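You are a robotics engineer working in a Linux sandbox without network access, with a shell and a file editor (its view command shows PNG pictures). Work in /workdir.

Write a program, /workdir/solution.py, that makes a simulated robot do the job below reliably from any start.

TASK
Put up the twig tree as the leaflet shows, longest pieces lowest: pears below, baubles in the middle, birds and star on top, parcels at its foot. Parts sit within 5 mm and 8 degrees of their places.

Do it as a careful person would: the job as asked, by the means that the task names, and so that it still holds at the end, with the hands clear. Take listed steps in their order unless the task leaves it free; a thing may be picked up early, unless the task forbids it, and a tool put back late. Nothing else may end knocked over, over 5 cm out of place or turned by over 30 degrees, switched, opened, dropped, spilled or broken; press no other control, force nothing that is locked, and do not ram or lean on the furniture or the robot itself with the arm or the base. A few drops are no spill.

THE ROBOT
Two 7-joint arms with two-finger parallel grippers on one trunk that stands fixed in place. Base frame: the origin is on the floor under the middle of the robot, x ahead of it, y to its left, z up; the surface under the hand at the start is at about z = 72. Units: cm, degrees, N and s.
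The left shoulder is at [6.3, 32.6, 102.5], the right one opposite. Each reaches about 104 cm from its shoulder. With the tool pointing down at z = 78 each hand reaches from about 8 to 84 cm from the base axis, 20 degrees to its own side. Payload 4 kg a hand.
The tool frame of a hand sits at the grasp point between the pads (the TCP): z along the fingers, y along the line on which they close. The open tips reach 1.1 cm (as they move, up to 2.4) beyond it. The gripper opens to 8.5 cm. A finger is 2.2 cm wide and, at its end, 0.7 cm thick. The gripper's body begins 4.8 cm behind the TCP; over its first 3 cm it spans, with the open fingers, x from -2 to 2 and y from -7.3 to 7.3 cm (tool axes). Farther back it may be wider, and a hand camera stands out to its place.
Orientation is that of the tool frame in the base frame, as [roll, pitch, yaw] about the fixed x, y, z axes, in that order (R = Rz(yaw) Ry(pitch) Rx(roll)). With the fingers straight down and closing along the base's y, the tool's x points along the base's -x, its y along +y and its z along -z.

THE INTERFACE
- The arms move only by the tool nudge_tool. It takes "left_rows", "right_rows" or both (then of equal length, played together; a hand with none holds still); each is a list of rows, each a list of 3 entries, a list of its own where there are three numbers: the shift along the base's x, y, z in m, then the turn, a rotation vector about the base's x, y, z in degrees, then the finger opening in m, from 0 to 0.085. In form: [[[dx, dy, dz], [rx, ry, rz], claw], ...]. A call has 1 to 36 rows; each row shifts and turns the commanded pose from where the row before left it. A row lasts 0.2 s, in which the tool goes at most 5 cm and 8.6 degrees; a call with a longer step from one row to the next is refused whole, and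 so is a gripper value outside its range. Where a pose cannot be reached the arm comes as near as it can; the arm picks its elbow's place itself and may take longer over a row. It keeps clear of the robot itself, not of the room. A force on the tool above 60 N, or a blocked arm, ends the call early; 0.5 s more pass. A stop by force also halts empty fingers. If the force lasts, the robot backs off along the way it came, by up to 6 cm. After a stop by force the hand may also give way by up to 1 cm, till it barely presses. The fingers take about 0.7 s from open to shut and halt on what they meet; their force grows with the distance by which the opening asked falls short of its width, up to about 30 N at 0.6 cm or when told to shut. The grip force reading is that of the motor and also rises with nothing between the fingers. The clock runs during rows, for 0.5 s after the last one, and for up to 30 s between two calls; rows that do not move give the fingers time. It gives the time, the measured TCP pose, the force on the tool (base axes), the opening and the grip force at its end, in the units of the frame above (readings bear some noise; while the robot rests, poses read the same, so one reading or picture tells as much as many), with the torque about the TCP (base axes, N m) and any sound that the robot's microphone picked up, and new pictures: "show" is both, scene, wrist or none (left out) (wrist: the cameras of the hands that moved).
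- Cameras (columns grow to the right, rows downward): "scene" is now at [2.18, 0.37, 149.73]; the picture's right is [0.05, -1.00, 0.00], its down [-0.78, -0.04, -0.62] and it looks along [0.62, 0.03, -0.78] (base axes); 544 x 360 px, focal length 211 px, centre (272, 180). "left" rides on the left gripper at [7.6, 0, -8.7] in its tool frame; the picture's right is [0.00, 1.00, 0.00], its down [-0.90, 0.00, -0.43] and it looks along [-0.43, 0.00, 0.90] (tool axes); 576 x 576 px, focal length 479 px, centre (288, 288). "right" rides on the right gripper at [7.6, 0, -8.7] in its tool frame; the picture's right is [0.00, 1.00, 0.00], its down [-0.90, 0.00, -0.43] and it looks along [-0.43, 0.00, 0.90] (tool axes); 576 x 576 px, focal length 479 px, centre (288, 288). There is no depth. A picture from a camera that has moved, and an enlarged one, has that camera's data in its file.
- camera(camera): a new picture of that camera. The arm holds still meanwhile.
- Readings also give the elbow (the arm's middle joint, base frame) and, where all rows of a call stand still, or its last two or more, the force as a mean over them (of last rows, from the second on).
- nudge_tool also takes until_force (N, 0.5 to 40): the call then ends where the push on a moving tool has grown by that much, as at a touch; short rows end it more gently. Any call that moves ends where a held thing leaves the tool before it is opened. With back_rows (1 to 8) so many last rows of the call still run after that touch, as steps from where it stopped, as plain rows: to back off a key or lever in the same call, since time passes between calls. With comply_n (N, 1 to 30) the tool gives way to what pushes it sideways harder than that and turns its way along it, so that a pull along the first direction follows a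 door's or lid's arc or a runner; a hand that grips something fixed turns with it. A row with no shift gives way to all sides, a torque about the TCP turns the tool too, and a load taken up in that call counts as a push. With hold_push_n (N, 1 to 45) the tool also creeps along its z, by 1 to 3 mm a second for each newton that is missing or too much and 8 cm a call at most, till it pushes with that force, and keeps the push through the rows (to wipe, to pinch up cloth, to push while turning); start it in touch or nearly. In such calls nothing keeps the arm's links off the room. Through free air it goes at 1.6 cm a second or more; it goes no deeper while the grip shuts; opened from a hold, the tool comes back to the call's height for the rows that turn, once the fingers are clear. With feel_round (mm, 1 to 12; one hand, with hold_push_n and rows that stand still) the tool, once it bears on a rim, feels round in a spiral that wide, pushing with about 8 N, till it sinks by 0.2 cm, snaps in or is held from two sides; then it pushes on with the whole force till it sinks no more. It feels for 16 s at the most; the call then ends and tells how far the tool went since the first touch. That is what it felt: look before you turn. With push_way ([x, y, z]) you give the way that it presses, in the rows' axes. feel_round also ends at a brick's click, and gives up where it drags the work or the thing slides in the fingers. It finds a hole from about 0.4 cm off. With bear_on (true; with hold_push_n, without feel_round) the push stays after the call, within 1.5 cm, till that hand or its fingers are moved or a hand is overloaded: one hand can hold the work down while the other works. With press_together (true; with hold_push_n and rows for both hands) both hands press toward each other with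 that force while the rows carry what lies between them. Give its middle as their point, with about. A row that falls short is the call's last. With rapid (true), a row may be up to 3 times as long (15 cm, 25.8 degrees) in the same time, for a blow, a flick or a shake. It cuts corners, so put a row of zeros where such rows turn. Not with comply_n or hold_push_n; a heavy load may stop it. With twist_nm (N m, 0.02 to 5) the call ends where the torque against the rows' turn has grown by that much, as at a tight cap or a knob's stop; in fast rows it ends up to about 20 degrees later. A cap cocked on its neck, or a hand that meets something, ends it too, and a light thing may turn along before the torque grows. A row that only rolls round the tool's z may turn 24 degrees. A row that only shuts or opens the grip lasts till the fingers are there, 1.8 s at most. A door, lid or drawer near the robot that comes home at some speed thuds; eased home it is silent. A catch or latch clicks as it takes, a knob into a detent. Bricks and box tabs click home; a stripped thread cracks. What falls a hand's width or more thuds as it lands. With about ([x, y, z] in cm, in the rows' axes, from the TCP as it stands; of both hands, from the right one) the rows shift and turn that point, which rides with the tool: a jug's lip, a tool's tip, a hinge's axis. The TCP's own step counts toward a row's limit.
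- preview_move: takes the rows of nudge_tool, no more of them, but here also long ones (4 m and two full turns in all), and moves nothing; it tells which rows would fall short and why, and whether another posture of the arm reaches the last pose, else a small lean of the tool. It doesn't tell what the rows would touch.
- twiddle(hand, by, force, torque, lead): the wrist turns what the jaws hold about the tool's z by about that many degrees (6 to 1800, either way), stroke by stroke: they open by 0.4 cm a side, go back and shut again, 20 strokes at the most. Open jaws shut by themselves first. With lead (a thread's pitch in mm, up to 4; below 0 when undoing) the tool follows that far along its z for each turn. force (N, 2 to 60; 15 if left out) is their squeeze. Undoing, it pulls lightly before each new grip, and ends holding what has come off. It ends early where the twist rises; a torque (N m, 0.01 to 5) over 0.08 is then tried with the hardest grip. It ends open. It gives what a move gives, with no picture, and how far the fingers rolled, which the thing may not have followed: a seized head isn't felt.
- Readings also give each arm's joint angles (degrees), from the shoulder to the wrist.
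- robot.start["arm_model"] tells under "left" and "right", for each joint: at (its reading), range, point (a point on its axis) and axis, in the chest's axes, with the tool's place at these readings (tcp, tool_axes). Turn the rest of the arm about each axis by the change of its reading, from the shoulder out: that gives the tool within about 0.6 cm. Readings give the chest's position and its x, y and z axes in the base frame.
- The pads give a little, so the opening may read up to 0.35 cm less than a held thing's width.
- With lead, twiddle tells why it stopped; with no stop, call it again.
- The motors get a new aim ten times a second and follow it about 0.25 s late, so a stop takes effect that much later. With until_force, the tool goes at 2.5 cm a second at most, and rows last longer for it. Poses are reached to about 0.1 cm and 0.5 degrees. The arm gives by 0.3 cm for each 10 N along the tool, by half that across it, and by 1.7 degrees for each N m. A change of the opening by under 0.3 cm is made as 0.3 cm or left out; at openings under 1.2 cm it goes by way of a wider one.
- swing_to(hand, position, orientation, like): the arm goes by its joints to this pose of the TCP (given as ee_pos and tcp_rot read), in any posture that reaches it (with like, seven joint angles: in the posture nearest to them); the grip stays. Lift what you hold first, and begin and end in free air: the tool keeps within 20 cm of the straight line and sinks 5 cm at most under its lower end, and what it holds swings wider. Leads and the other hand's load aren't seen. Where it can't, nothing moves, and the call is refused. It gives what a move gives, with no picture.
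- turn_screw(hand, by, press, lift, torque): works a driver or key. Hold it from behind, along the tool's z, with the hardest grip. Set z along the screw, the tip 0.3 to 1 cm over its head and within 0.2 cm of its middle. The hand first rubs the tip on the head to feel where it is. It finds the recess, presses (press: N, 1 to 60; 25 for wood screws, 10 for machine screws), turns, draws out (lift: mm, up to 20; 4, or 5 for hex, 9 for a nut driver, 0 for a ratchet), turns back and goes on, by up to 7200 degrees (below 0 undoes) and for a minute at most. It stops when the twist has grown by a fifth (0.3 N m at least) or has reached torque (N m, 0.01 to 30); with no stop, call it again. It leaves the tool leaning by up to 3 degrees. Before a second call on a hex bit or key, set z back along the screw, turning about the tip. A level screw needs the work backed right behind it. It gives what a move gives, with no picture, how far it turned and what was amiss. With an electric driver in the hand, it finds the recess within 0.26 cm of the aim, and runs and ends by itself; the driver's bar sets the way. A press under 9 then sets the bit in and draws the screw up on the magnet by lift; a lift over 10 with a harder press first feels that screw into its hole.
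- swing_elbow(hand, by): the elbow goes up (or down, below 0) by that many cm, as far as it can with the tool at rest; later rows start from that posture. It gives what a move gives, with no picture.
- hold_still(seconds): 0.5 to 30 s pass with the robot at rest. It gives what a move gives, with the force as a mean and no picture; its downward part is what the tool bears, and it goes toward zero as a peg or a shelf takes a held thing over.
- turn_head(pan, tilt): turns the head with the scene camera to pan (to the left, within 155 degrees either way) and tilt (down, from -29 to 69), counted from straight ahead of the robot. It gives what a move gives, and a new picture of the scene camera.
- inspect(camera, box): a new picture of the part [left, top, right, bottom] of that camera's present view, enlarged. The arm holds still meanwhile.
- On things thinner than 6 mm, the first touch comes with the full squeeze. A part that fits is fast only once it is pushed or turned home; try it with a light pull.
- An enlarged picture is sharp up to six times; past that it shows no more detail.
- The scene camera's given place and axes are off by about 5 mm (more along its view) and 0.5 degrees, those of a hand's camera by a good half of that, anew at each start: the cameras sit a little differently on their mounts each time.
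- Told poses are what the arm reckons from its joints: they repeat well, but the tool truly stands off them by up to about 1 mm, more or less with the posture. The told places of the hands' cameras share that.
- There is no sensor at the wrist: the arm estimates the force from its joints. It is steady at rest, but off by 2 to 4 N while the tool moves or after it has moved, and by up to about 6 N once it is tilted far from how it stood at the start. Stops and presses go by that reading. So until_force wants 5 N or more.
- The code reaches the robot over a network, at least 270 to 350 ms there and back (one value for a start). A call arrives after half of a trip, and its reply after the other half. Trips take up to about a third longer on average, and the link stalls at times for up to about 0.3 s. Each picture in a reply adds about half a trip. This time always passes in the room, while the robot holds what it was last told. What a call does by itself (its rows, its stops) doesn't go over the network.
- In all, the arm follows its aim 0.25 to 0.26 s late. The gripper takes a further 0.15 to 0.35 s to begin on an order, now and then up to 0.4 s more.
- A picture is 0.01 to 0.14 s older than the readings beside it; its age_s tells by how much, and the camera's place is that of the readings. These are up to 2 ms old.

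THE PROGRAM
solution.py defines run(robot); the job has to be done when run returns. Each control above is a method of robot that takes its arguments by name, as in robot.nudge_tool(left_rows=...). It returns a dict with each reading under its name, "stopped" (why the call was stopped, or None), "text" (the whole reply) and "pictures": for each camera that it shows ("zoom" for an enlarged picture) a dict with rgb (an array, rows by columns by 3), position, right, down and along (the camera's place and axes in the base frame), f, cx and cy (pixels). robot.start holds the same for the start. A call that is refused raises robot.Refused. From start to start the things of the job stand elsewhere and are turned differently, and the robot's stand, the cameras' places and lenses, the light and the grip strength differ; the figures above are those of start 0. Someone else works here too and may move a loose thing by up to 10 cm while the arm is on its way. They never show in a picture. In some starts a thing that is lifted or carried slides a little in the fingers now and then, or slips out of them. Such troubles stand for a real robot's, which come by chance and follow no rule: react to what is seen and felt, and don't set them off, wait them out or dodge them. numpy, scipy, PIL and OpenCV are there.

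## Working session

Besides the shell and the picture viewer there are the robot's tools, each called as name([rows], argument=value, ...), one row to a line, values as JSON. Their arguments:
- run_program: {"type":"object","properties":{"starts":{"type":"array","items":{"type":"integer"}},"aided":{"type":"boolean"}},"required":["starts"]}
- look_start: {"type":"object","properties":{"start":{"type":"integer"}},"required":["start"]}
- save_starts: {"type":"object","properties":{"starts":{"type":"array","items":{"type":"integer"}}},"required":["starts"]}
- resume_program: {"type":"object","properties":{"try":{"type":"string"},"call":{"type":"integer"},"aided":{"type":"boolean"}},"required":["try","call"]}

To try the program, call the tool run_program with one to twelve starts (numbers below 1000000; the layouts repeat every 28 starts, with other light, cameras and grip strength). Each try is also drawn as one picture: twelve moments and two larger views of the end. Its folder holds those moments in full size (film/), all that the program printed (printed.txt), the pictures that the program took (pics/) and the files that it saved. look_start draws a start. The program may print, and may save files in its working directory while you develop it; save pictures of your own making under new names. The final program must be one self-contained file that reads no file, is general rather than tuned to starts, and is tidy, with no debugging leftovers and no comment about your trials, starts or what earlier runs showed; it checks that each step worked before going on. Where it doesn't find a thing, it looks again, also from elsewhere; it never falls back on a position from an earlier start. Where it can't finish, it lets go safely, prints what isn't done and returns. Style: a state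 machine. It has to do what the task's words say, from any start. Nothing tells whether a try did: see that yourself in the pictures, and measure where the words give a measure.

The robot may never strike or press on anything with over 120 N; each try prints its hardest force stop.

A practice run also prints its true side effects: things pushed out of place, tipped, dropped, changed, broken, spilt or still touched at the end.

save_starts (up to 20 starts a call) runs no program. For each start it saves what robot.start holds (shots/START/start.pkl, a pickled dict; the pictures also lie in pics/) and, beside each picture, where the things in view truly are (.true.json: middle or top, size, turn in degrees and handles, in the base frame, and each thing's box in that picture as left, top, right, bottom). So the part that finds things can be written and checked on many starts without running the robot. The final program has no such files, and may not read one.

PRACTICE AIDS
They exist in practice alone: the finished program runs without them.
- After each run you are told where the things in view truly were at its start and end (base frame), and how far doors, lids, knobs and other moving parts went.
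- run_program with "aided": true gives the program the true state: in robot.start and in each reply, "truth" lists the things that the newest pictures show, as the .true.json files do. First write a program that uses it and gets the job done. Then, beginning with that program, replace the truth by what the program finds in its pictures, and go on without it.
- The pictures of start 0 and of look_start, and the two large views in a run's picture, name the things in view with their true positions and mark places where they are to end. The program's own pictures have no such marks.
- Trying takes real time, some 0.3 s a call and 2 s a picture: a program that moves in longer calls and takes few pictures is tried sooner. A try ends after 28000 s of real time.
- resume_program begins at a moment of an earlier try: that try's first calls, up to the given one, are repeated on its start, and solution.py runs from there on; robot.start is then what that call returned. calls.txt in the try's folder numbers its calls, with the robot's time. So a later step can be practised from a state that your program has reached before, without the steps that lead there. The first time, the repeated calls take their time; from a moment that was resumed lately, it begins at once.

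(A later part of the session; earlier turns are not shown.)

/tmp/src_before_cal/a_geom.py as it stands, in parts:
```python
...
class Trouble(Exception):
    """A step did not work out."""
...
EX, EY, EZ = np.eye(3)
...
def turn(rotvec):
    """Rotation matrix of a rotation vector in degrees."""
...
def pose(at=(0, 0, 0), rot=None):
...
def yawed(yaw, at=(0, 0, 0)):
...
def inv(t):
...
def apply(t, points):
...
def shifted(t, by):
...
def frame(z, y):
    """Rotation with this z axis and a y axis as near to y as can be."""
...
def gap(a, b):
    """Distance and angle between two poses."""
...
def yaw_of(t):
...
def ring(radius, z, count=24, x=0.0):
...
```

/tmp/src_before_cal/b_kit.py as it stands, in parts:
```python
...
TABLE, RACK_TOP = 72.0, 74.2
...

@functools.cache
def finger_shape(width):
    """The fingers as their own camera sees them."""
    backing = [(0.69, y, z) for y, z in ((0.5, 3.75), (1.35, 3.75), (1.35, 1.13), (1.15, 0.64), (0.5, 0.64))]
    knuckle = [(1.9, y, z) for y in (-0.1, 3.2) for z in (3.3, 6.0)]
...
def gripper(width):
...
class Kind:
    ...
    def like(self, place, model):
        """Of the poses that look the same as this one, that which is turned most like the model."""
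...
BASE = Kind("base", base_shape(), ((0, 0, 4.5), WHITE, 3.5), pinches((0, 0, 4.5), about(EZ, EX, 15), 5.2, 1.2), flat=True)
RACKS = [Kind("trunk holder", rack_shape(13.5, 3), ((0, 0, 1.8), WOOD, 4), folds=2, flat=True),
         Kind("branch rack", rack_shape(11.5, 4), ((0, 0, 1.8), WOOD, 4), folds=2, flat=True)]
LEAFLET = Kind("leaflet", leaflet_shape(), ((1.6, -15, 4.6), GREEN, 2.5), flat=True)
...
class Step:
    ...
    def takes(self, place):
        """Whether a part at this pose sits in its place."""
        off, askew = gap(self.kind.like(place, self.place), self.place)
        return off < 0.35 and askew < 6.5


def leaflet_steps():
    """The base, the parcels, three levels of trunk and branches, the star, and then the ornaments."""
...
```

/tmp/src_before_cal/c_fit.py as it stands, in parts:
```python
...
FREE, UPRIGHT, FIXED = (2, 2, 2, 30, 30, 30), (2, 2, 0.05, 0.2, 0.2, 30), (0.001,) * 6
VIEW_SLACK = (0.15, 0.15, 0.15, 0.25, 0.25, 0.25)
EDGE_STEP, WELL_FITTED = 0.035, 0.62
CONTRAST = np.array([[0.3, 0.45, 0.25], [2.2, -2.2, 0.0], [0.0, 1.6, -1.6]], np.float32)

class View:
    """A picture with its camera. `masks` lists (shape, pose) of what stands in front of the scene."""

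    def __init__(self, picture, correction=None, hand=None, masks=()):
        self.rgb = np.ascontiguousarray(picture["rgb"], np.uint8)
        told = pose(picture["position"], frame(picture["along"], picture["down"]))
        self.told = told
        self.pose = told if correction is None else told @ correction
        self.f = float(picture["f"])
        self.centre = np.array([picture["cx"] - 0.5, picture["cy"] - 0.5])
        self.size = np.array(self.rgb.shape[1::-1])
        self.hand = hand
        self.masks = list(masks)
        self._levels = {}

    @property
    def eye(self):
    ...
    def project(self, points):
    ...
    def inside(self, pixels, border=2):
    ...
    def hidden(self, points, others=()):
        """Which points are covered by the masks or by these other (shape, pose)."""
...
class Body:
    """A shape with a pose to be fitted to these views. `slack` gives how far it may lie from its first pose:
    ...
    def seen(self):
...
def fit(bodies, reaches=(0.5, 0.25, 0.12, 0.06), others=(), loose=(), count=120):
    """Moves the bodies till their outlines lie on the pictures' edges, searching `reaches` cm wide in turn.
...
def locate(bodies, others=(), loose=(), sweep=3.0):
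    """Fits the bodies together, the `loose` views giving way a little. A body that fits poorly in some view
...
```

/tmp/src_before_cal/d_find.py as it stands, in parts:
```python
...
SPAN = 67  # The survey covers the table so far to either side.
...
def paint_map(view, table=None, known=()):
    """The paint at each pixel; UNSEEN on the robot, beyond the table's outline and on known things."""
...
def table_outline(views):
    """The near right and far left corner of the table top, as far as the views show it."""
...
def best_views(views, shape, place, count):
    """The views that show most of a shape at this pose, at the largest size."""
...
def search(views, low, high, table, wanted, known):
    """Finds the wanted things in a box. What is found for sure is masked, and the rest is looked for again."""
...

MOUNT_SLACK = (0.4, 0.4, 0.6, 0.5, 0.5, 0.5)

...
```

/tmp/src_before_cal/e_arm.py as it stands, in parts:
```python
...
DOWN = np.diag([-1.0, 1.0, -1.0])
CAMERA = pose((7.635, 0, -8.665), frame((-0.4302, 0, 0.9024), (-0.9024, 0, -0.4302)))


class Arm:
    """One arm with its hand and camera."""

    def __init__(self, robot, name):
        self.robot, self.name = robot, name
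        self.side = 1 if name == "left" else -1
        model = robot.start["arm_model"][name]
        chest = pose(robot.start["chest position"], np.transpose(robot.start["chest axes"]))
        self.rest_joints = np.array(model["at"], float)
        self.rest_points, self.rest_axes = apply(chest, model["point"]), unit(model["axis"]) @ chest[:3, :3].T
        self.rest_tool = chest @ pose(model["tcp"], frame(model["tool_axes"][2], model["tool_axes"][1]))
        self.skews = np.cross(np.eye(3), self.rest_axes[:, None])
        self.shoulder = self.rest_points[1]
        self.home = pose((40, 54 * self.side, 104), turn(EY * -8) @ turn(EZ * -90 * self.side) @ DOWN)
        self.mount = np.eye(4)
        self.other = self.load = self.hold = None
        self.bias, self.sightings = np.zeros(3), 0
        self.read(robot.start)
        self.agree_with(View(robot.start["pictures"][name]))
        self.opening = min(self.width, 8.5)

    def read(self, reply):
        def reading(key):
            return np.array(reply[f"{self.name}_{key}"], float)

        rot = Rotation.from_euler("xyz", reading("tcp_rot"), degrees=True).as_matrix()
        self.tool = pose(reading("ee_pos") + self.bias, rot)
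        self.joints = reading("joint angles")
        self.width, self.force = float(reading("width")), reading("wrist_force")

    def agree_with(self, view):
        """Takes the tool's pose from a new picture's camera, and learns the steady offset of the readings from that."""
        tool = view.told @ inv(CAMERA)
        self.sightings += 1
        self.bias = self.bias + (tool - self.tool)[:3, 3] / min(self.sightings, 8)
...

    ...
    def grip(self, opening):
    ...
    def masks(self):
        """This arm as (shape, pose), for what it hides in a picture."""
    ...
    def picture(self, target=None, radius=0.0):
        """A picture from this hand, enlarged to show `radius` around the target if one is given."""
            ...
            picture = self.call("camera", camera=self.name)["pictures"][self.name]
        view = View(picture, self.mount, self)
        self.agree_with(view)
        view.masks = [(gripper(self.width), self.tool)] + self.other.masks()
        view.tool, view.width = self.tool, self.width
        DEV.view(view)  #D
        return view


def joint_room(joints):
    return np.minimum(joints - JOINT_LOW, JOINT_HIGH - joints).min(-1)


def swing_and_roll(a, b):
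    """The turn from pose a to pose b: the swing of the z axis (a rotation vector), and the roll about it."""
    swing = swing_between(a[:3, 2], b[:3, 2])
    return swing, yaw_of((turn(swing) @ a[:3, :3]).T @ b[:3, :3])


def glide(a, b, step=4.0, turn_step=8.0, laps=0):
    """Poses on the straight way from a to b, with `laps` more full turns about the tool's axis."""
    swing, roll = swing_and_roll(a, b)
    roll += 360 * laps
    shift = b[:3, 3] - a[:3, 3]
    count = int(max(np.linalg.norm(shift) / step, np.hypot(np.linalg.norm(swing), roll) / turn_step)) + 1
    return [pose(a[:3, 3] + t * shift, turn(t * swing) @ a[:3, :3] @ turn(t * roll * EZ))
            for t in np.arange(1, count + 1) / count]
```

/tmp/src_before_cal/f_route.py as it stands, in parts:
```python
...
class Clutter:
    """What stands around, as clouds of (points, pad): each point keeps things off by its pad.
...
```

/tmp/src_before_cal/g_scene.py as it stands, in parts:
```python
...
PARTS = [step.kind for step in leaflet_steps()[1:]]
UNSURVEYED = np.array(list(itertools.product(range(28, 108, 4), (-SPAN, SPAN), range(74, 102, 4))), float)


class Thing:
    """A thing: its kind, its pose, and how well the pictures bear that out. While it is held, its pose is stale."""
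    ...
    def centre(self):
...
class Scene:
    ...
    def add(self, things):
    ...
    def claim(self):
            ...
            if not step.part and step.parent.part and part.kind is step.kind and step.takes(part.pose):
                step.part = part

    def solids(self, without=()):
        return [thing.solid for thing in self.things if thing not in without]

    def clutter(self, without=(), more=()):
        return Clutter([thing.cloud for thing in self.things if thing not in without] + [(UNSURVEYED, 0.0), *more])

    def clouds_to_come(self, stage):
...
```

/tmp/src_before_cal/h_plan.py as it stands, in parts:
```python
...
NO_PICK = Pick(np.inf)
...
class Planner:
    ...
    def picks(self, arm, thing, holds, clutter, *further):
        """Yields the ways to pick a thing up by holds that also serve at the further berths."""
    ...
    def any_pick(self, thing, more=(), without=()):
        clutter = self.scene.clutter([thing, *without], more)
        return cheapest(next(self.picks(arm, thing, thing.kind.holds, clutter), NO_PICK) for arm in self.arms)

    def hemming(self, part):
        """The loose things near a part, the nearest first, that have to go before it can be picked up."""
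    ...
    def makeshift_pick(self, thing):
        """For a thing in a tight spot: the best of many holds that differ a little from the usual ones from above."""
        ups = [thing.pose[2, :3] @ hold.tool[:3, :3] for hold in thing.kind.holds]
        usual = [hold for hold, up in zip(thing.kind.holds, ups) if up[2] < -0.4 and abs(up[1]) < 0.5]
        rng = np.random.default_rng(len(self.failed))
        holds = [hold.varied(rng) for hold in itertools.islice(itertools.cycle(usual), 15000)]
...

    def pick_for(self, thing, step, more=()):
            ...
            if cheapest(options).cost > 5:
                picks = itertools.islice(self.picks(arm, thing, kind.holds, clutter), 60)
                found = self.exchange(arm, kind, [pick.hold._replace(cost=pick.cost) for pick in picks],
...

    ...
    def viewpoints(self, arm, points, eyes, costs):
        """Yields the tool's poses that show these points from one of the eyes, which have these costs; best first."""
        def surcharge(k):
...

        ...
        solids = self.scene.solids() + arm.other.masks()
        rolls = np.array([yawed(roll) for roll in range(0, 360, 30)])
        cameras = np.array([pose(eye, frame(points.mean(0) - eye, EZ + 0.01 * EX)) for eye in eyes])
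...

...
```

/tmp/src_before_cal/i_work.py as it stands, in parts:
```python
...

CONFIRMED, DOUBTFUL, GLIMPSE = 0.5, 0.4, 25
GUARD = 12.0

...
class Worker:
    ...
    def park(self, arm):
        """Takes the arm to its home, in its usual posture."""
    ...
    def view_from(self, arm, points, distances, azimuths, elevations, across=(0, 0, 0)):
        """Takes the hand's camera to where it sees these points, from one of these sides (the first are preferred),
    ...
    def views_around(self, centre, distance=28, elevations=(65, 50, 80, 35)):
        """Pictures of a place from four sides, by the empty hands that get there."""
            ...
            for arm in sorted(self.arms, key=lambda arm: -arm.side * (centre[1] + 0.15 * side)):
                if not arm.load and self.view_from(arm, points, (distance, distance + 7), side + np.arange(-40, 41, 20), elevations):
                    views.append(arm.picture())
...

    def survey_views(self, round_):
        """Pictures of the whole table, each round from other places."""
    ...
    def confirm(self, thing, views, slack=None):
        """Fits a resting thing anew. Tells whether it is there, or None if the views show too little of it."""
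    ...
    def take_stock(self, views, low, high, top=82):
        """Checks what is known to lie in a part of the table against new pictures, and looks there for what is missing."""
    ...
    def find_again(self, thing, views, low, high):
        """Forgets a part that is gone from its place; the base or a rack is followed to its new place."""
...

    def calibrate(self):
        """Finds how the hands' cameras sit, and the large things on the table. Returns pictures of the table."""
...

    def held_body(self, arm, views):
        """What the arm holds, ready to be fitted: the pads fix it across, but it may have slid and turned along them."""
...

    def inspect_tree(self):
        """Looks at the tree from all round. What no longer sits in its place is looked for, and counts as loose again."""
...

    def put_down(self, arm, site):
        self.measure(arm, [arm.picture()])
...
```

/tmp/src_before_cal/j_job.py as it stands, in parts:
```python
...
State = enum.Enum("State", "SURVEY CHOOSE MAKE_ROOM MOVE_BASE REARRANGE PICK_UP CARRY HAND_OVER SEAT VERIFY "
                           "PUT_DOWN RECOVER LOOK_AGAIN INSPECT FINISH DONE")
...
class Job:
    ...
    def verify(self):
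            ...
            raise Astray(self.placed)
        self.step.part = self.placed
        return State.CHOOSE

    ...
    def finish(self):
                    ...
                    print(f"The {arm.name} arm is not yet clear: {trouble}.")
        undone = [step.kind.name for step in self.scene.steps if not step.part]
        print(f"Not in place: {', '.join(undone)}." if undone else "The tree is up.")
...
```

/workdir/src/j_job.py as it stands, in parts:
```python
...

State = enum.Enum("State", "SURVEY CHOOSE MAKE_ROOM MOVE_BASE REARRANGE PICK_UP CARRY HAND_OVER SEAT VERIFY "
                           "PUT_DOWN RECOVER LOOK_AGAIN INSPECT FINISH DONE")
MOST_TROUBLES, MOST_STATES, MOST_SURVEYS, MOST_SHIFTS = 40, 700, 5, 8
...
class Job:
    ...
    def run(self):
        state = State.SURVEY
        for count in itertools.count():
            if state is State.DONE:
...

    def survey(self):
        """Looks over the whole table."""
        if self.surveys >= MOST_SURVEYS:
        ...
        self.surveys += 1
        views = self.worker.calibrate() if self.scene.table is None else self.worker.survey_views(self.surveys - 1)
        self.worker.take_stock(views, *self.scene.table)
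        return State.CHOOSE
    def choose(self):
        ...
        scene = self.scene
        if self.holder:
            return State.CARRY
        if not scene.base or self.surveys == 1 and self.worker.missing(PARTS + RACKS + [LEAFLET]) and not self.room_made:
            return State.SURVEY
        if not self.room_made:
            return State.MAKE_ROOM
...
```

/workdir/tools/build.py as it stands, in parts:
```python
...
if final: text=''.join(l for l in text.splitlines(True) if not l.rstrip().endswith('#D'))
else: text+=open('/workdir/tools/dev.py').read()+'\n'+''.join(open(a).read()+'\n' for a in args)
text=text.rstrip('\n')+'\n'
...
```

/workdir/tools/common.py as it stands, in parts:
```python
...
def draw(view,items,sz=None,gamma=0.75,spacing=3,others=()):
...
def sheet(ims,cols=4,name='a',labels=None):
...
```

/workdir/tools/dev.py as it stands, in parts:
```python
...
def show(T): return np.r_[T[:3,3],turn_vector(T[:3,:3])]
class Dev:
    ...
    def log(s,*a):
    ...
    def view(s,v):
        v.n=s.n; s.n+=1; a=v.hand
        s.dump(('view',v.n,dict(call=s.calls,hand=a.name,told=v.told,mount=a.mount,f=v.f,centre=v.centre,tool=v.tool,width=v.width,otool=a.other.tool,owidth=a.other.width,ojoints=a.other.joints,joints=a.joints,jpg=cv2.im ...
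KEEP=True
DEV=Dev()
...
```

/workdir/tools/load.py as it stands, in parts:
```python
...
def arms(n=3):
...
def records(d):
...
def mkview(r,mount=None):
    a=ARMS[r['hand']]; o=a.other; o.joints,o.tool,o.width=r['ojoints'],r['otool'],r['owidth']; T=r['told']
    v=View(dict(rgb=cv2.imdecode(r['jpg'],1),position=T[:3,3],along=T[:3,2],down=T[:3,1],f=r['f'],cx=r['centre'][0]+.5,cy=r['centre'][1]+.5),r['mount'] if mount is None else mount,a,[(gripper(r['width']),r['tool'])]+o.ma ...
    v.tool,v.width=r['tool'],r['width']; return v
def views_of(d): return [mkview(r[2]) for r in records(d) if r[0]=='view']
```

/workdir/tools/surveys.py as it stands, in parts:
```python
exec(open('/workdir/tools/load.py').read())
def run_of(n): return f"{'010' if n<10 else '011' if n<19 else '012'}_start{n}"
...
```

```bash
cd /workdir && python3 - <<'EOF'
import re
def sub(f,a,b,n=1):
    s=open(f).read(); assert s.count(a)>=1,(f,a); assert n!=1 or s.count(a)==1,(f,a,s.count(a)); open(f,'w').write(s.replace(a,b))
# View: the pose comes from the hand's calibration
sub('src/c_fit.py','''    """A picture with its camera. `masks` lists (shape, pose) of what stands in front of the scene."""

    def __init__(self, picture, correction=None, hand=None, masks=()):
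        self.rgb = np.ascontiguousarray(picture["rgb"], np.uint8)
        told = pose(picture["position"], frame(picture["along"], picture["down"]))
        self.told = told
        self.pose = told if correction is None else told @ correction
''','''    """A picture from a hand's camera. `masks` lists (shape, pose) of what stands in front of the scene."""

    def __init__(self, picture, hand):
        self.rgb = np.ascontiguousarray(picture["rgb"], np.uint8)
        self.told = pose(picture["position"], frame(picture["along"], picture["down"]))
        self.pose = hand.corrected(self.told)
''')
sub('src/c_fit.py','''        self.hand = hand
        self.masks = list(masks)
        self._levels = {}
''','''        self.hand, self.masks, self._levels = hand, [], {}
''')
s=open('src/d_find.py').read(); s=s[:s.index('MOUNT_SLACK = ')].rstrip('\n')+'\n'; open('src/d_find.py','w').write(s)
sub('src/e_arm.py','''        self.mount = np.eye(4)
        self.other = self.load = self.hold = None
        self.bias, self.sightings = np.zeros(3), 0
        self.read(robot.start)
        self.agree_with(View(robot.start["pictures"][name]))
''','''        self.mount, self.offset = np.eye(4), np.zeros(3)
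        self.other = self.load = self.hold = self.finger_view = None
        self.bias, self.sightings = np.zeros(3), 0
        self.read(robot.start)
        self.agree_with(View(robot.start["pictures"][name], self))
''')
sub('src/e_arm.py','''    """One arm with its hand and camera."""
''','''    """One arm with its hand and camera. `mount` is how the camera sits otherwise than it is told to,
    and `offset` how far the whole hand stands off its told place."""
''')
sub('src/e_arm.py','pose(reading("ee_pos") + self.bias, rot)','pose(reading("ee_pos") + self.bias + self.offset, rot)')
sub('src/e_arm.py','''    def agree_with(self, view):
        """Takes the tool's pose from a new picture's camera, and learns the steady offset of the readings from that."""
        tool = view.told @ inv(CAMERA)
''','''    def corrected(self, camera):
        return shifted(camera @ self.mount, self.offset)

    def agree_with(self, view):
        """Takes the tool's pose from a new picture's camera, and learns the steady bias of the readings from that."""
        tool = shifted(view.told @ inv(CAMERA), self.offset)
''')
sub('src/e_arm.py','''        view = View(picture, self.mount, self)
''','''        view = View(picture, self)
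''')
sub('src/e_arm.py','''        view.tool, view.width = self.tool, self.width
        DEV.view(view)  #D
        return view
''','''        DEV.view(view)  #D
        return view

    def look_at_fingers(self):
        """Finds roughly how the camera sits, from a picture of the half shut fingers."""
        self.grip(3.0)
        self.offset = np.zeros(3)
        view, found = self.picture(), []
        view.masks, self.fingers = [], Body(finger_shape(self.width), self.tool, [view], FIXED)
        for guess in itertools.product((0, -0.4, 0.4), (0, -0.4, 0.4), (0,)):
            view.pose = view.told @ pose(guess)
            fit([self.fingers], (0.5, 0.3, 0.2, 0.1, 0.05, 0.03), loose=[([view], MOUNT_SLACK)], count=300)
            found.append((self.fingers.score, view.pose))
            if self.fingers.score > 0.88:
                break
        self.mount = inv(view.told) @ max(found, key=lambda pair: pair[0])[1]
        DEV.log("fingers", self.name, max(f[0] for f in found), len(found), show(self.mount))  #D
        self.grip(8.5)

    def sight_base(self, base, views):
        """Finds closely how the camera sits, from its fingers and from pictures of the base. Returns the base as seen."""
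        [view] = self.fingers.views
        view.pose = view.told @ self.mount
        body = Body(*base.solid, views, (1, 1, 1, 0.1, 0.1, 3))
        [change] = fit([self.fingers, body], (0.6, 0.4, 0.2, 0.1, 0.06, 0.04), loose=[([view] + views, MOUNT_SLACK)], count=300)
        scores = [hits.mean() for hits in body.hits.values()]
        DEV.log("sight", self.name, np.array(scores), show(self.mount @ change), body.pose[:3, 3], self.fingers.score)  #D
        if len(scores) < 3 or min(scores) < DOUBTFUL:
            raise Trouble("the base is not seen well")
        self.mount = self.mount @ change
        return body.pose
''')
sub('src/e_arm.py','self.other = self.load = self.hold = self.finger_view = None','self.other = self.load = self.hold = self.fingers = None')
sub('src/e_arm.py','''CAMERA = pose((7.635, 0, -8.665), frame((-0.4302, 0, 0.9024), (-0.9024, 0, -0.4302)))
''','''CAMERA = pose((7.635, 0, -8.665), frame((-0.4302, 0, 0.9024), (-0.9024, 0, -0.4302)))
MOUNT_SLACK = (0.4, 0.4, 0.6, 0.5, 0.5, 0.5)
''')
sub('src/b_kit.py','''@functools.cache
def finger_shape(width):
    """The fingers as their own camera sees them."""
''','''def finger_shape(reading):
    """The empty fingers as their own camera sees them, at this reading of their opening."""
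    width = reading + 0.03
''')
sub('src/c_fit.py','''EDGE_STEP, WELL_FITTED = 0.035, 0.62
''','''EDGE_STEP = 0.035
WELL_FITTED, CONFIRMED, DOUBTFUL = 0.62, 0.5, 0.4  # Shares of an outline that lie on edges.
GLIMPSE = 25  # Fewer points of an outline tell nothing.
''')
sub('src/i_work.py','''CONFIRMED, DOUBTFUL, GLIMPSE = 0.5, 0.4, 25
''','')
s=open('src/i_work.py').read(); a=s.index('    def calibrate(self):'); b=s.index('    def held_body(')
s=s[:a]+'''    def base_views(self, arm, base):
        """Pictures of the base from the robot's side of it, in ways that differ widely."""
        self.park(arm.other)
        points, views = apply(base.pose, ring(7, 2, 6)), []
        for swing, elevation in ((-65, 40), (-30, 72), (0, 38), (45, 52), (0, 84)):
            azimuths = 180 + arm.side * swing + np.array([0, -12, 12])
            if self.view_from(arm, points, (27, 33), azimuths, elevation + np.array([0, 8, -6, 16]).clip(max=88 - elevation)):
                views.append(arm.picture())
        return views

    def calibrate(self, views):
        """Finds the table and the base in these views, and adjusts both hands till they see the base alike, on the table."""
        table = table_outline(views)
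        base = next(iter(search(views, (*table[0], 73), (*table[1], 77.5), table, [BASE], [])), None)
        if not base:
            raise Trouble("the base is not to be seen")
        places = [arm.sight_base(base, self.base_views(arm, base)) for arm in self.arms[::-1]][::-1]
        middle = np.r_[np.mean(places, axis=0)[:2, 3], TABLE]
        for arm, place in zip(self.arms, places):
            arm.offset = middle - place[:3, 3]
            arm.tool = shifted(arm.tool, arm.offset)
        DEV.log("offsets", [arm.offset for arm in self.arms], [yaw_of(p) for p in places])  #D
        for view in views:
            view.pose = view.hand.corrected(view.told)
        base.pose = yawed(yaw_of(places[0]), middle)
        self.scene.table = table
        self.scene.add([base])

'''+s[b:]
open('src/i_work.py','w').write(s)
sub('src/g_scene.py','''UNSURVEYED = np.array(list(itertools.product(range(28, 108, 4), (-SPAN, SPAN), range(74, 102, 4))), float)
''','''UNSURVEYED = np.array(list(itertools.product(range(28, 108, 4), (-SPAN, SPAN), range(74, 102, 4))), float)
UNSEARCHED = np.array(list(itertools.product(range(28, 108, 4), range(-SPAN, SPAN, 4), [80])), float)
''')
sub('src/g_scene.py','''        return Clutter([thing.cloud for thing in self.things if thing not in without] + [(UNSURVEYED, 0.0), *more])
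''','''        unknown = [(UNSURVEYED, 0.0)] + [(UNSEARCHED, 2.0)] * (self.table is None)
        return Clutter([thing.cloud for thing in self.things if thing not in without] + unknown + list(more))
''')
sub('src/j_job.py','''"SURVEY CHOOSE MAKE_ROOM MOVE_BASE REARRANGE PICK_UP CARRY HAND_OVER SEAT VERIFY "
                           "PUT_DOWN''','''"PREPARE SURVEY CHOOSE MAKE_ROOM MOVE_BASE REARRANGE PICK_UP CARRY HAND_OVER SEAT "
                           "VERIFY PUT_DOWN''')
sub('src/j_job.py','''        state = State.SURVEY
        for''','''        state = State.PREPARE
        for''')
sub('src/j_job.py','''    def survey(self):
''','''    def prepare(self):
        """Takes the hands aside, where each camera has a look at its fingers."""
        for arm in self.arms:
            arm.swing(pose((40, 42 * arm.side, 100), DOWN))
        for arm in self.arms:
            arm.look_at_fingers()
        return State.SURVEY

    def survey(self):
''')
sub('src/j_job.py','''        views = self.worker.calibrate() if self.scene.table is None else self.worker.survey_views(self.surveys - 1)
''','''        views = self.worker.survey_views(self.surveys - 1)
        if not self.scene.base:
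            self.worker.calibrate(views)
''')
sub('src/j_job.py','''        if self.holder:
            return State.CARRY
        if not scene.base or''','''        if self.holder:
            return State.CARRY
        if not all(arm.fingers for arm in self.arms):
            return State.PREPARE
        if not scene.base or''')
sub('src/e_arm.py','''        self.offset = np.zeros(3)
        view, found''','''        view, found''')
sub('tools/dev.py','mount=a.mount,f=v.f,centre=v.centre,tool=v.tool,width=v.width','mount=a.mount,offset=a.offset,f=v.f,centre=v.centre,tool=a.tool,width=a.width')
sub('tools/load.py','''r['mount'] if mount is None else mount,a,[(gripper(r['width']),r['tool'])]+o.masks())
''','''a)
    v.pose=shifted(v.told@(r['mount'] if mount is None else mount),r.get('offset',np.zeros(3)) if mount is None else 0); v.masks=[(gripper(r['width']),r['tool'])]+o.masks()
''')
EOF
grep -n "view\.tool\|view\.width\|\.told" src/*.py; sed -n '/def hand_over/,/def watch/p' src/i_work.py | grep -n CAMERA; cat tools/surveys.py
```

```text
src/c_fit.py:18:        self.told = pose(picture["position"], frame(picture["along"], picture["down"]))
src/c_fit.py:19:        self.pose = hand.corrected(self.told)
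src/e_arm.py:50:        tool = shifted(view.told @ inv(CAMERA), self.offset)
src/e_arm.py:211:            view.pose = view.told @ pose(guess)
src/e_arm.py:216:        self.mount = inv(view.told) @ max(found, key=lambda pair: pair[0])[1]
src/e_arm.py:223:        view.pose = view.told @ self.mount
src/i_work.py:199:            view.pose = view.hand.corrected(view.told)
15:        giver.hold = giver.hold.found_at(inv(place) @ views[1].pose @ inv(CAMERA @ giver.mount))
exec(open('/workdir/tools/load.py').read())
def run_of(n): return f"{'010' if n<10 else '011' if n<19 else '012'}_start{n}"
def truth(n):
    out={}
    for f in glob.glob(f'/workdir/shots/{n}/pics/*.true.json'):
        for t in json.load(open(f))['things']: out[(t['name'],tuple(t['centre']))]=t
    return list(out.values())
```

```bash
cd /workdir && python3 - <<'EOF'
def sub(f,a,b,n=1):
    s=open(f).read(); assert s.count(a)==1,(f,a,s.count(a)); open(f,'w').write(s.replace(a,b))
sub('src/i_work.py','''for arm in self.arms[::-1]][::-1]
''','''for arm in self.arms]
        if gap(*places)[0] > 0.8:
            raise Trouble("the base has moved")
''')
sub('src/e_arm.py','''        scores = [hits.mean() for hits in body.hits.values()]
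        DEV.log("sight", self.name, np.array(scores), show(self.mount @ change), body.pose[:3, 3], self.fingers.score)  #D
        if len(scores) < 3 or min(scores) < DOUBTFUL:
''','''        DEV.log("sight", self.name, np.array([hits.mean() for hits in body.hits.values()]), show(self.mount @ change), body.pose[:3, 3], self.fingers.score)  #D
        if sum(hits.mean() > CONFIRMED for hits in body.hits.values()) < 3:
''')
EOF
grep -n "INSPECT" runs/016_start19/out.txt | head -24 | cut -c1-150; grep -n "== INSPECT" runs/016_start*/out.txt
```

```text
520:[549 1192s r1254 c118] == INSPECT bird
528:[561 1218s r1274 c122] INSPECT red parcel True [0.13 0.06 0.03 1.25 0.7  0.  ]
530:[561 1218s r1275 c124] INSPECT white parcel True [-0.08  0.11 -0.    0.98  1.38 -0.26]
532:[561 1218s r1277 c126] INSPECT purple parcel True [-0.04  0.06  0.01  0.9   1.7  -0.01]
534:[561 1218s r1278 c127] INSPECT long trunk piece True [ 0.03 -0.04  0.05 -1.93  0.41  0.68]
536:[561 1218s r1279 c128] INSPECT long branch True [ 0.04 -0.2  -0.11  0.63  0.92 -0.62]
538:[561 1218s r1280 c128] INSPECT long branch True [ 0.16  0.17 -0.17  0.   -0.76  0.47]
540:[561 1218s r1282 c129] INSPECT medium trunk piece True [-0.09  0.   -0.1  -1.18  0.19  0.75]
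542:[561 1218s r1282 c129] INSPECT medium branch True [ 0.06  0.04 -0.02  1.07  1.17 -0.74]
544:[561 1218s r1283 c130] INSPECT medium branch True [ 0.24 -0.21 -0.03  0.5   0.58  0.41]
546:[561 1218s r1283 c131] INSPECT short trunk piece True [-0.08  0.05 -0.06 -0.7   0.64 -2.11]
548:[561 1218s r1284 c132] INSPECT short branch True [ 0.12 -0.02 -0.05  0.86  0.83 -0.3 ]
550:[561 1218s r1285 c132] INSPECT short branch True [ 0.16 -0.03  0.    0.36  0.51  0.88]
552:[561 1218s r1285 c133] INSPECT star True [ 0.04  0.    0.05  0.2  -0.11  0.45]
554:[561 1218s r1286 c133] INSPECT pear True [-0.09  0.09 -0.05  1.63  2.1  -0.03]
556:[561 1218s r1287 c134] INSPECT pear True [ 0.18 -0.25 -0.21  0.7  -0.3   0.  ]
558:[561 1218s r1287 c134] INSPECT bauble True [ 0.12 -0.14 -0.08  0.12  0.08 -0.  ]
560:[561 1218s r1287 c134] INSPECT bauble True [-0.17  0.05 -0.23  0.08 -0.22  0.  ]
562:[561 1218s r1288 c135] INSPECT bird True [ 0.04  0.01  0.02 -0.02  0.69  0.72]
564:[561 1218s r1289 c136] INSPECT bird True [-0.12  0.01 -0.01  0.49  1.2  -0.14]
589:[585 1274s r1337 c142] == INSPECT pear
596:[595 1299s r1354 c145] INSPECT red parcel True [0.05 0.03 0.13 2.56 0.78 0.44]
598:[595 1299s r1356 c146] INSPECT white parcel True [ 0.03  0.04  0.22  1.82 -1.08 -0.56]
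600:[595 1299s r1357 c147] INSPECT purple parcel True [ 0.01 -0.02  0.29  1.46 -0.17  0.55]
runs/016_start16/out.txt:592:[643 1368s r1498 c214] == INSPECT bird
runs/016_start19/out.txt:520:[549 1192s r1254 c118] == INSPECT bird
runs/016_start19/out.txt:589:[585 1274s r1337 c142] == INSPECT pear
runs/016_start19/out.txt:719:[695 1479s r1590 c189] == INSPECT bauble
runs/016_start19/out.txt:778:[721 1541s r1661 c196] == INSPECT bauble
runs/016_start19/out.txt:866:[773 1661s r1781 c210] == INSPECT bauble
runs/016_start19/out.txt:954:[831 1799s r1925 c220] == INSPECT bauble
runs/016_start19/out.txt:1025:[876 1879s r2026 c228] == INSPECT bauble
runs/016_start19/out.txt:1095:[922 1959s r2135 c238] == INSPECT bauble
runs/016_start19/out.txt:1413:[1252 2494s r2828 c265] == INSPECT bauble
runs/016_start19/out.txt:1475:[1282 2573s r2939 c276] == INSPECT bauble
runs/016_start19/out.txt:1550:[1330 2673s r3084 c284] == INSPECT bauble
runs/016_start19/out.txt:1628:[1379 2790s r3234 c292] == INSPECT bauble
runs/016_start19/out.txt:1791:[1555 3105s r3717 c349] == INSPECT bauble
runs/016_start19/out.txt:1983:[1774 3442s r4198 c384] == INSPECT bauble
runs/016_start19/out.txt:2147:[1951 3717s r4575 c410] == INSPECT bauble
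runs/016_start19/out.txt:2239:[2020 3840s r4754 c422] == INSPECT bauble
runs/016_start24/out.txt:369:[390 844s r919 c123] == INSPECT short branch
runs/016_start24/out.txt:548:[539 1169s r1268 c161] == INSPECT bauble
runs/016_start6/out.txt:611:[658 1424s r1472 c166] == INSPECT bird
```

```bash
cd /workdir && cat > exp/t11.py <<'EOF'
exec(open('/workdir/tools/load.py').read())
np.set_printoptions(precision=2,suppress=True,linewidth=200)
KINDS={k.name:k for k in PARTS+[BASE,LEAFLET]+RACKS}
def painted(thing,views,others):
    points,right,seen=apply(thing.pose,thing.kind.probes),0,0
    for view,paints in views:
        pixels=view.project(points); visible=view.inside(pixels)&~view.hidden(points,others)
        columns,rows=pixels[visible].round().astype(int).T
        right+=(paints[rows,columns]==thing.kind.probe_paints[visible]).sum(); seen+=visible.sum()
    return right/max(seen,1),seen
ims=[]
for d,c in (('016_start16',643),('016_start6',658),('016_start19',549)):
    R=records(d); C=pickle.load(open(f'exp/cal_{d}.pkl','rb'))
    Vr=[r[2] for r in R if r[0]=='view' and c<r[2]['call']<c+16][:4]; last=Vr[-1]['call']
    L=[r[2] for r in R if r[0]=='locate' and r[2]['call']==last][:20]
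    vs=[]
    for r in Vr:
        h=r['hand']; v=mkview(r,C[h]['M']); mid=np.r_[(C['left']['base']+C['right']['base'])[:2,3]/2,72]; v.pose=shifted(v.pose,mid-C[h]['base'][:3,3]); vs.append(v)
    steps=leaflet_steps(); steps[0].part=Thing(BASE,yawed(yaw_of(C['left']['base']),mid),1,True)
    for s in steps[1:]: s.part=Thing(s.kind,s.place,1,True)
    VP=[(v,paint_map(v)) for v in vs]
    for s in steps[1:]:
        others=[x.part.solid for x in steps if x is not s]
        s.part.pose=s.kind.like(s.place,s.part.pose)
        b=Body(*s.part.solid,best_views(vs,*s.part.solid,4),(0.25,0.25,0.2,2,2,3)); locate([b],others); s.part.pose=b.pose
        e=inv(s.place)@s.kind.like(b.pose,s.place)
        print(d[4:],s.kind.name[:12].ljust(12),f'{b.score:.2f} {b.seen:4d}',f'off {gap(e,np.eye(4))[0]:.2f} {gap(e,np.eye(4))[1]:.1f}','paint %.2f/%d'%painted(s.part,VP,others),np.array([painted(Thing(s.kind,shifted(s.part.pose,o)),VP,others)[0] for o in ((0,0,4),(4,0,1),(0,-4,1))]))
    ims+=[draw(v,[s.part.solid for s in steps],360) for v in vs]
sheet(ims,4)
EOF
python3 exp/t11.py
```

```text
start16 red parcel   0.92  802 off 0.06 0.9 paint 0.80/88 [0.1 0.  0. ]
start16 white parcel 0.92  633 off 0.11 0.6 paint 0.82/72 [0.05 0.   0.02]
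start16 purple parce 0.89  834 off 0.14 1.1 paint 0.81/93 [0.13 0.   0.04]
start16 long trunk p 0.83  269 off 0.07 0.4 paint 0.91/66 [0.48 0.02 0.12]
start16 long branch  0.73  186 off 0.12 1.3 paint 0.97/102 [0.34 0.   0.41]
start16 long branch  0.65  147 off 0.16 1.1 paint 0.97/66 [0.27 0.01 0.18]
start16 medium trunk 0.76  285 off 0.07 0.4 paint 0.92/79 [0.2  0.08 0.27]
start16 medium branc 0.73  219 off 0.14 1.2 paint 0.80/91 [0.26 0.3  0.05]
start16 medium branc 0.80  273 off 0.14 1.6 paint 0.83/129 [0.   0.08 0.07]
start16 short trunk  0.67  315 off 0.07 0.6 paint 0.96/68 [0.15 0.06 0.39]
start16 short branch 0.67  134 off 0.25 1.7 paint 0.62/86 [0.13 0.03 0.52]
start16 short branch 0.73  128 off 0.18 2.1 paint 0.49/43 [0.02 0.05 0.18]
start16 star         0.68  232 off 0.02 1.0 paint 0.82/209 [0.36 0.12 0.3 ]
start16 pear         0.80  262 off 0.10 2.2 paint 0.91/82 [0.11 0.02 0.02]
start16 pear         0.78  223 off 0.08 1.9 paint 0.93/72 [0.04 0.02 0.01]
start16 bauble       0.90  135 off 0.07 0.3 paint 0.84/25 [0.   0.   0.04]
start16 bauble       0.90  131 off 0.03 0.4 paint 0.87/30 [0. 0. 0.]
start16 bird         0.62  152 off 0.05 1.6 paint 0.90/59 [0.   0.   0.58]
start16 bird         0.82  233 off 0.15 1.3 paint 0.95/66 [0.08 0.   0.07]
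start6 red parcel   0.90  647 off 0.04 0.5 paint 0.79/61 [0.03 0.   0.  ]
start6 white parcel 0.88  832 off 0.08 0.2 paint 0.80/89 [0.05 0.   0.12]
start6 purple parce 0.89  740 off 0.07 0.4 paint 0.83/69 [0.05 0.   0.  ]
start6 long trunk p 0.82  322 off 0.02 0.2 paint 0.97/115 [0.42 0.02 0.14]
start6 long branch  0.75  202 off 0.13 1.5 paint 0.94/112 [0.08 0.2  0.21]
start6 long branch  0.67  216 off 0.13 1.3 paint 0.95/125 [0.28 0.   0.03]
start6 medium trunk 0.70  337 off 0.03 0.4 paint 0.96/112 [0.22 0.11 0.28]
start6 medium branc 0.83  215 off 0.12 1.3 paint 0.90/108 [0.05 0.32 0.08]
start6 medium branc 0.79  232 off 0.13 1.1 paint 0.73/105 [0.   0.01 0.12]
start6 short trunk  0.63  288 off 0.02 0.3 paint 0.95/82 [0.1 0.1 0.5]
start6 short branch 0.75  161 off 0.14 1.7 paint 0.50/72 [0.03 0.05 0.31]
start6 short branch 0.77  278 off 0.10 1.1 paint 0.84/113 [0.01 0.   0.24]
start6 star         0.85  123 off 0.03 0.9 paint 0.83/108 [0.43 0.01 0.03]
start6 pear         0.75  250 off 0.06 1.9 paint 0.95/83 [0.02 0.   0.21]
start6 pear         0.75  188 off 0.07 1.0 paint 0.90/61 [0.04 0.   0.  ]
start6 bauble       0.89  137 off 0.04 0.2 paint 1.00/32 [0. 0. 0.]
start6 bauble       0.93  196 off 0.06 1.0 paint 1.00/37 [0.   0.   0.11]
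start6 bird         0.87  111 off 0.07 1.3 paint 0.71/48 [0.   0.03 0.1 ]
start6 bird         0.92  182 off 0.04 1.5 paint 0.89/65 [0.   0.   0.23]
start19 red parcel   0.87  441 off 0.10 2.1 paint 0.75/56 [0.02 0.   0.15]
start19 white parcel 0.83  833 off 0.11 1.3 paint 0.78/95 [0.04 0.   0.09]
start19 purple parce 0.86  762 off 0.09 1.9 paint 0.79/91 [0.02 0.   0.02]
start19 long trunk p 0.77  214 off 0.05 0.8 paint 0.71/76 [0.47 0.   0.2 ]
start19 long branch  0.67  158 off 0.13 1.2 paint 0.71/66 [0.33 0.   0.1 ]
start19 long branch  0.54  106 off 0.18 1.1 paint 0.95/62 [0.43 0.01 0.44]
start19 medium trunk 0.71  320 off 0.06 0.9 paint 0.97/91 [0.2 0.1 0.4]
start19 medium branc 0.73  239 off 0.15 1.3 paint 0.69/124 [0.   0.06 0.1 ]
start19 medium branc 0.78  273 off 0.14 1.4 paint 0.74/124 [0.17 0.13 0.11]
start19 short trunk  0.66  325 off 0.03 1.1 paint 0.91/89 [0.11 0.01 0.42]
start19 short branch 0.69  193 off 0.13 1.5 paint 0.52/93 [0.07 0.04 0.06]
start19 short branch 0.70  280 off 0.18 1.1 paint 0.87/120 [0.01 0.   0.33]
start19 star         0.76  129 off 0.01 0.3 paint 0.42/129 [0.13 0.   0.18]
start19 pear         0.69  280 off 0.11 2.2 paint 0.94/84 [0.02 0.   0.29]
start19 pear         0.73  120 off 0.20 1.4 paint 0.75/28 [0.04 0.   0.24]
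start19 bauble       0.76   76 off 0.24 0.2 paint 0.94/18 [0. 0. 0.]
start19 bauble       0.69  170 off 0.07 0.2 paint 1.00/33 [0. 0. 0.]
start19 bird         0.81  210 off 0.10 0.7 paint 0.47/77 [0.01 0.   0.11]
start19 bird         0.78  302 off 0.08 1.4 paint 0.65/106 [0.05 0.   0.22]
```

View /workdir/view/a.png

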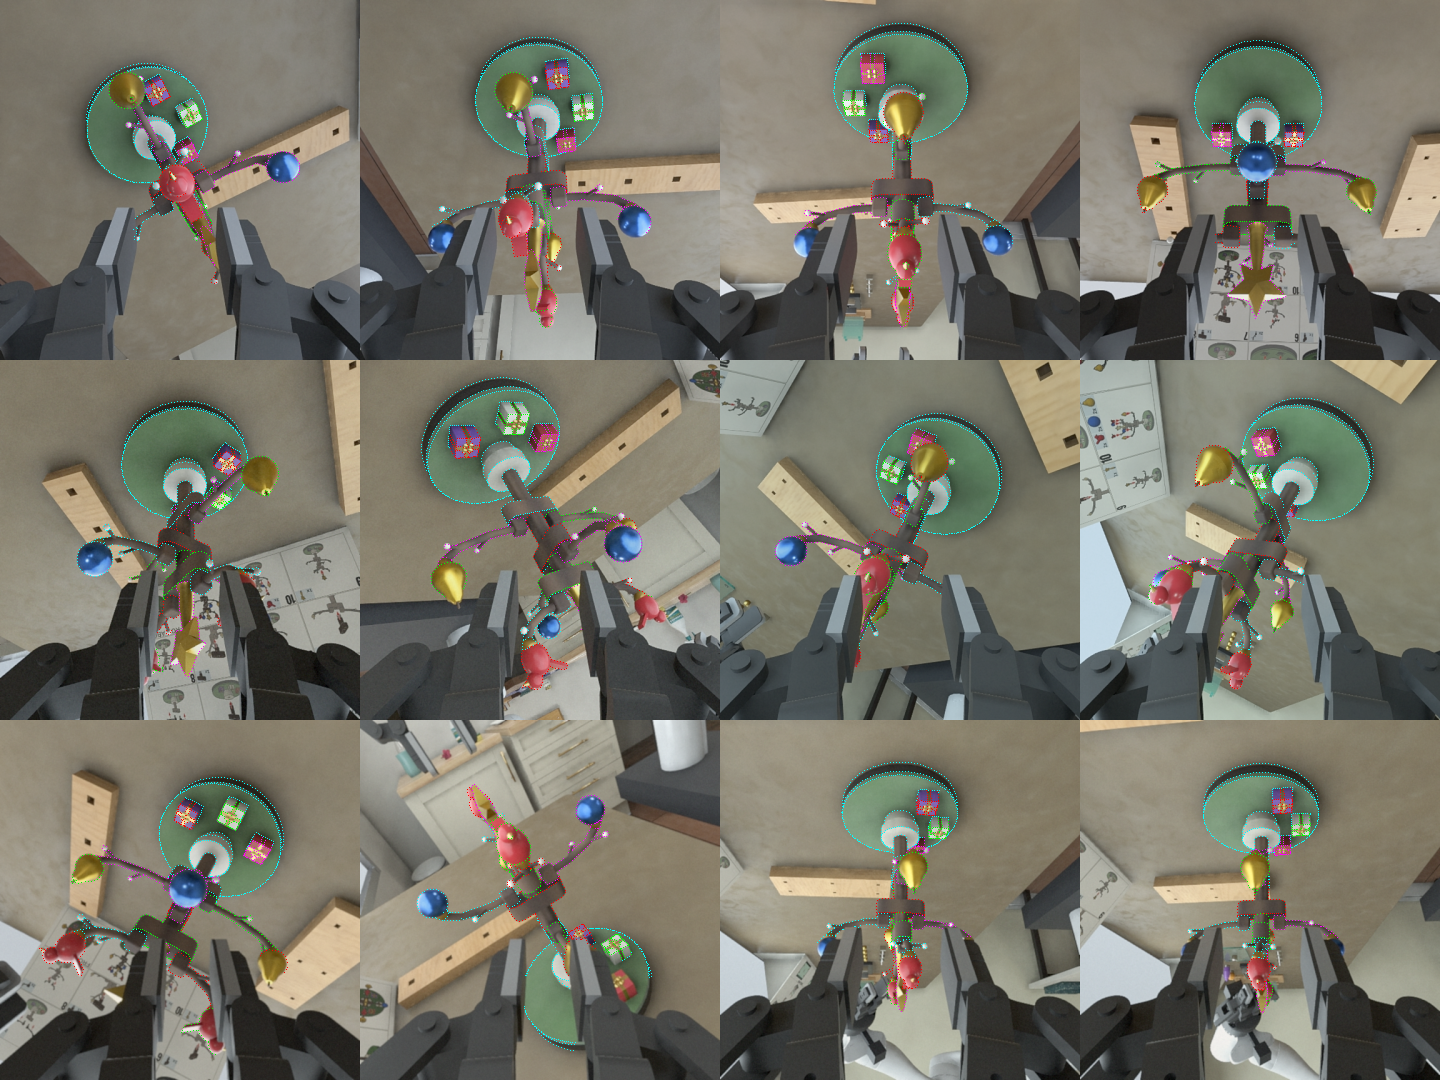

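```bash
cd /workdir && python3 - <<'EOF'
def sub(f,a,b,n=1):
    s=open(f).read(); assert s.count(a)==n,(f,a,s.count(a)); open(f,'w').write(s.replace(a,b))
sub('src/c_fit.py','VIEW_SLACK = (0.15, 0.15, 0.15, 0.25, 0.25, 0.25)','VIEW_SLACK = (0.08, 0.08, 0.08, 0.15, 0.15, 0.15)')
sub('src/b_kit.py','''        """Whether a part at this pose sits in its place."""
        off, askew = gap(self.kind.like(place, self.place), self.place)
        return off < 0.35 and askew < 6.5
''','''        """Whether a part at this pose sits in its place. A round ornament whose middle is right is on its spike."""
        middle = pose(self.kind.shape.centre * EZ)
        off, askew = gap(self.kind.like(place, self.place) @ middle, self.place @ middle)
        return off < 0.42 and (askew < 7.5 or not self.kind.folds)
''')
sub('src/g_scene.py','''    def solids(self''','''    def holds_for(self, thing):
        """The holds to pick a thing up by. One that is in a joint of the tree would jam if drawn out by its far end."""
        in_joint = any(step.parent.part and gap(step.place, thing.pose)[0] < 2 for step in self.steps[1:])
        return thing.kind.firm_holds if in_joint else thing.kind.holds

    def solids(self''')
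sub('src/h_plan.py','''next(self.picks(arm, thing, thing.kind.holds, clutter), NO_PICK) for arm in self.arms)

    def hemming''','''next(self.picks(arm, thing, self.scene.holds_for(thing), clutter), NO_PICK) for arm in self.arms)

    def hemming''')
sub('src/h_plan.py','''        ups = [thing.pose[2, :3] @ hold.tool[:3, :3] for hold in thing.kind.holds]
        usual = [hold for hold, up in zip(thing.kind.holds, ups) if up[2] < -0.4 and abs(up[1]) < 0.5]
''','''        ups = [(hold, thing.pose[2, :3] @ hold.tool[:3, :3]) for hold in self.scene.holds_for(thing)]
        usual = [hold for hold, up in ups if up[2] < -0.4 and abs(up[1]) < 0.5]
''')
sub('src/h_plan.py','self.picks(arm, thing, kind.holds, clutter), 60)','self.picks(arm, thing, self.scene.holds_for(thing), clutter), 60)')
sub('src/h_plan.py','''        """Yields the tool's poses that show these points from one of the eyes, which have these costs; best first."""''',
'''        """Yields the tool's poses that show these points, well above the fingers, from one of the eyes; the best first."""''')
sub('src/h_plan.py','rolls = np.array([yawed(roll) for roll in range(0, 360, 30)])','rolls = np.array([yawed(roll) @ pose(rot=turn(EX * -8)) for roll in range(0, 360, 30)])')
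sub('src/i_work.py','side + np.arange(-40, 41, 20), elevations)','side + np.arange(-30, 31, 15), elevations)')
s=open('src/i_work.py').read(); a=s.index('    def inspect_tree(self):'); b=s.index('    def put_down(')
s=s[:a]+'''    def still_sits(self, step, views):
        """Whether a step's part is seen in its place; None if the views show too little of it."""
        step.part.pose = step.kind.like(step.place, step.part.pose)
        there = self.confirm(step.part, views, (0.25, 0.25, 0.2, 2, 2, 3))
        DEV.log("INSPECT", step.kind.name, there, show(inv(step.place) @ step.kind.like(step.part.pose, step.place)))  #D
        return there and step.takes(step.part.pose)

    def inspect_tree(self):
        """Looks at the tree from all round, and once more from other sides if anything seems amiss.
        What no longer sits in its place is looked for, and counts as loose again."""
        scene = self.scene
        top = max(part.centre[2] for part in scene.tree) + 4
        middle = np.r_[scene.base.pose[:2, 3], (TABLE + top) / 2]
        views, doubted = [], [step for step in scene.steps[1:] if step.part]
        for step in doubted:
            step.sound = True
        for distance, elevations in ((33, (35, 45, 25, 55)), (28, (60, 50, 70))):
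            latest = self.views_around(middle, distance, elevations)
            views += latest
            if self.confirm(scene.base, latest, (0.3, 0.3, 0.1, 0.3, 0.3, 3)) is False:
                self.find_again(scene.base, latest, middle[:2] - 22, middle[:2] + 22)
            verdicts = {step: self.still_sits(step, latest) for step in doubted}
            doubted = [step for step in doubted if verdicts[step] is False or verdicts[step] is None and not step.sound]
            for step in verdicts:
                step.sound = step not in doubted
            if not doubted:
                break
        for step in doubted[::-1]:
            if not any(above.part and above.parent is step for above in scene.steps):
                step.part = None
        self.take_stock(views, middle[:2] - 16, middle[:2] + 16, top + 2)

'''+s[b:]
open('src/i_work.py','w').write(s)
sub('src/j_job.py','undone = [step.kind.name for step in self.scene.steps if not step.part]','undone = [step.kind.name for step in self.scene.steps if not (step.part and step.sound)]')
sub('src/j_job.py','''        self.step.part = self.placed
''','''        self.step.part, self.step.sound = self.placed, True
''')
sub('src/g_scene.py','''                step.part = part
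''','''                step.part, step.sound = part, True
''')
EOF
python3 - <<'EOF'
exec(open('/workdir/tools/common.py').read())
T=pose(rot=turn(EX*-8)); print(apply(inv(T),(0,0,30)))
EOF
```

```text
[ 0.    -4.175 29.708]
```

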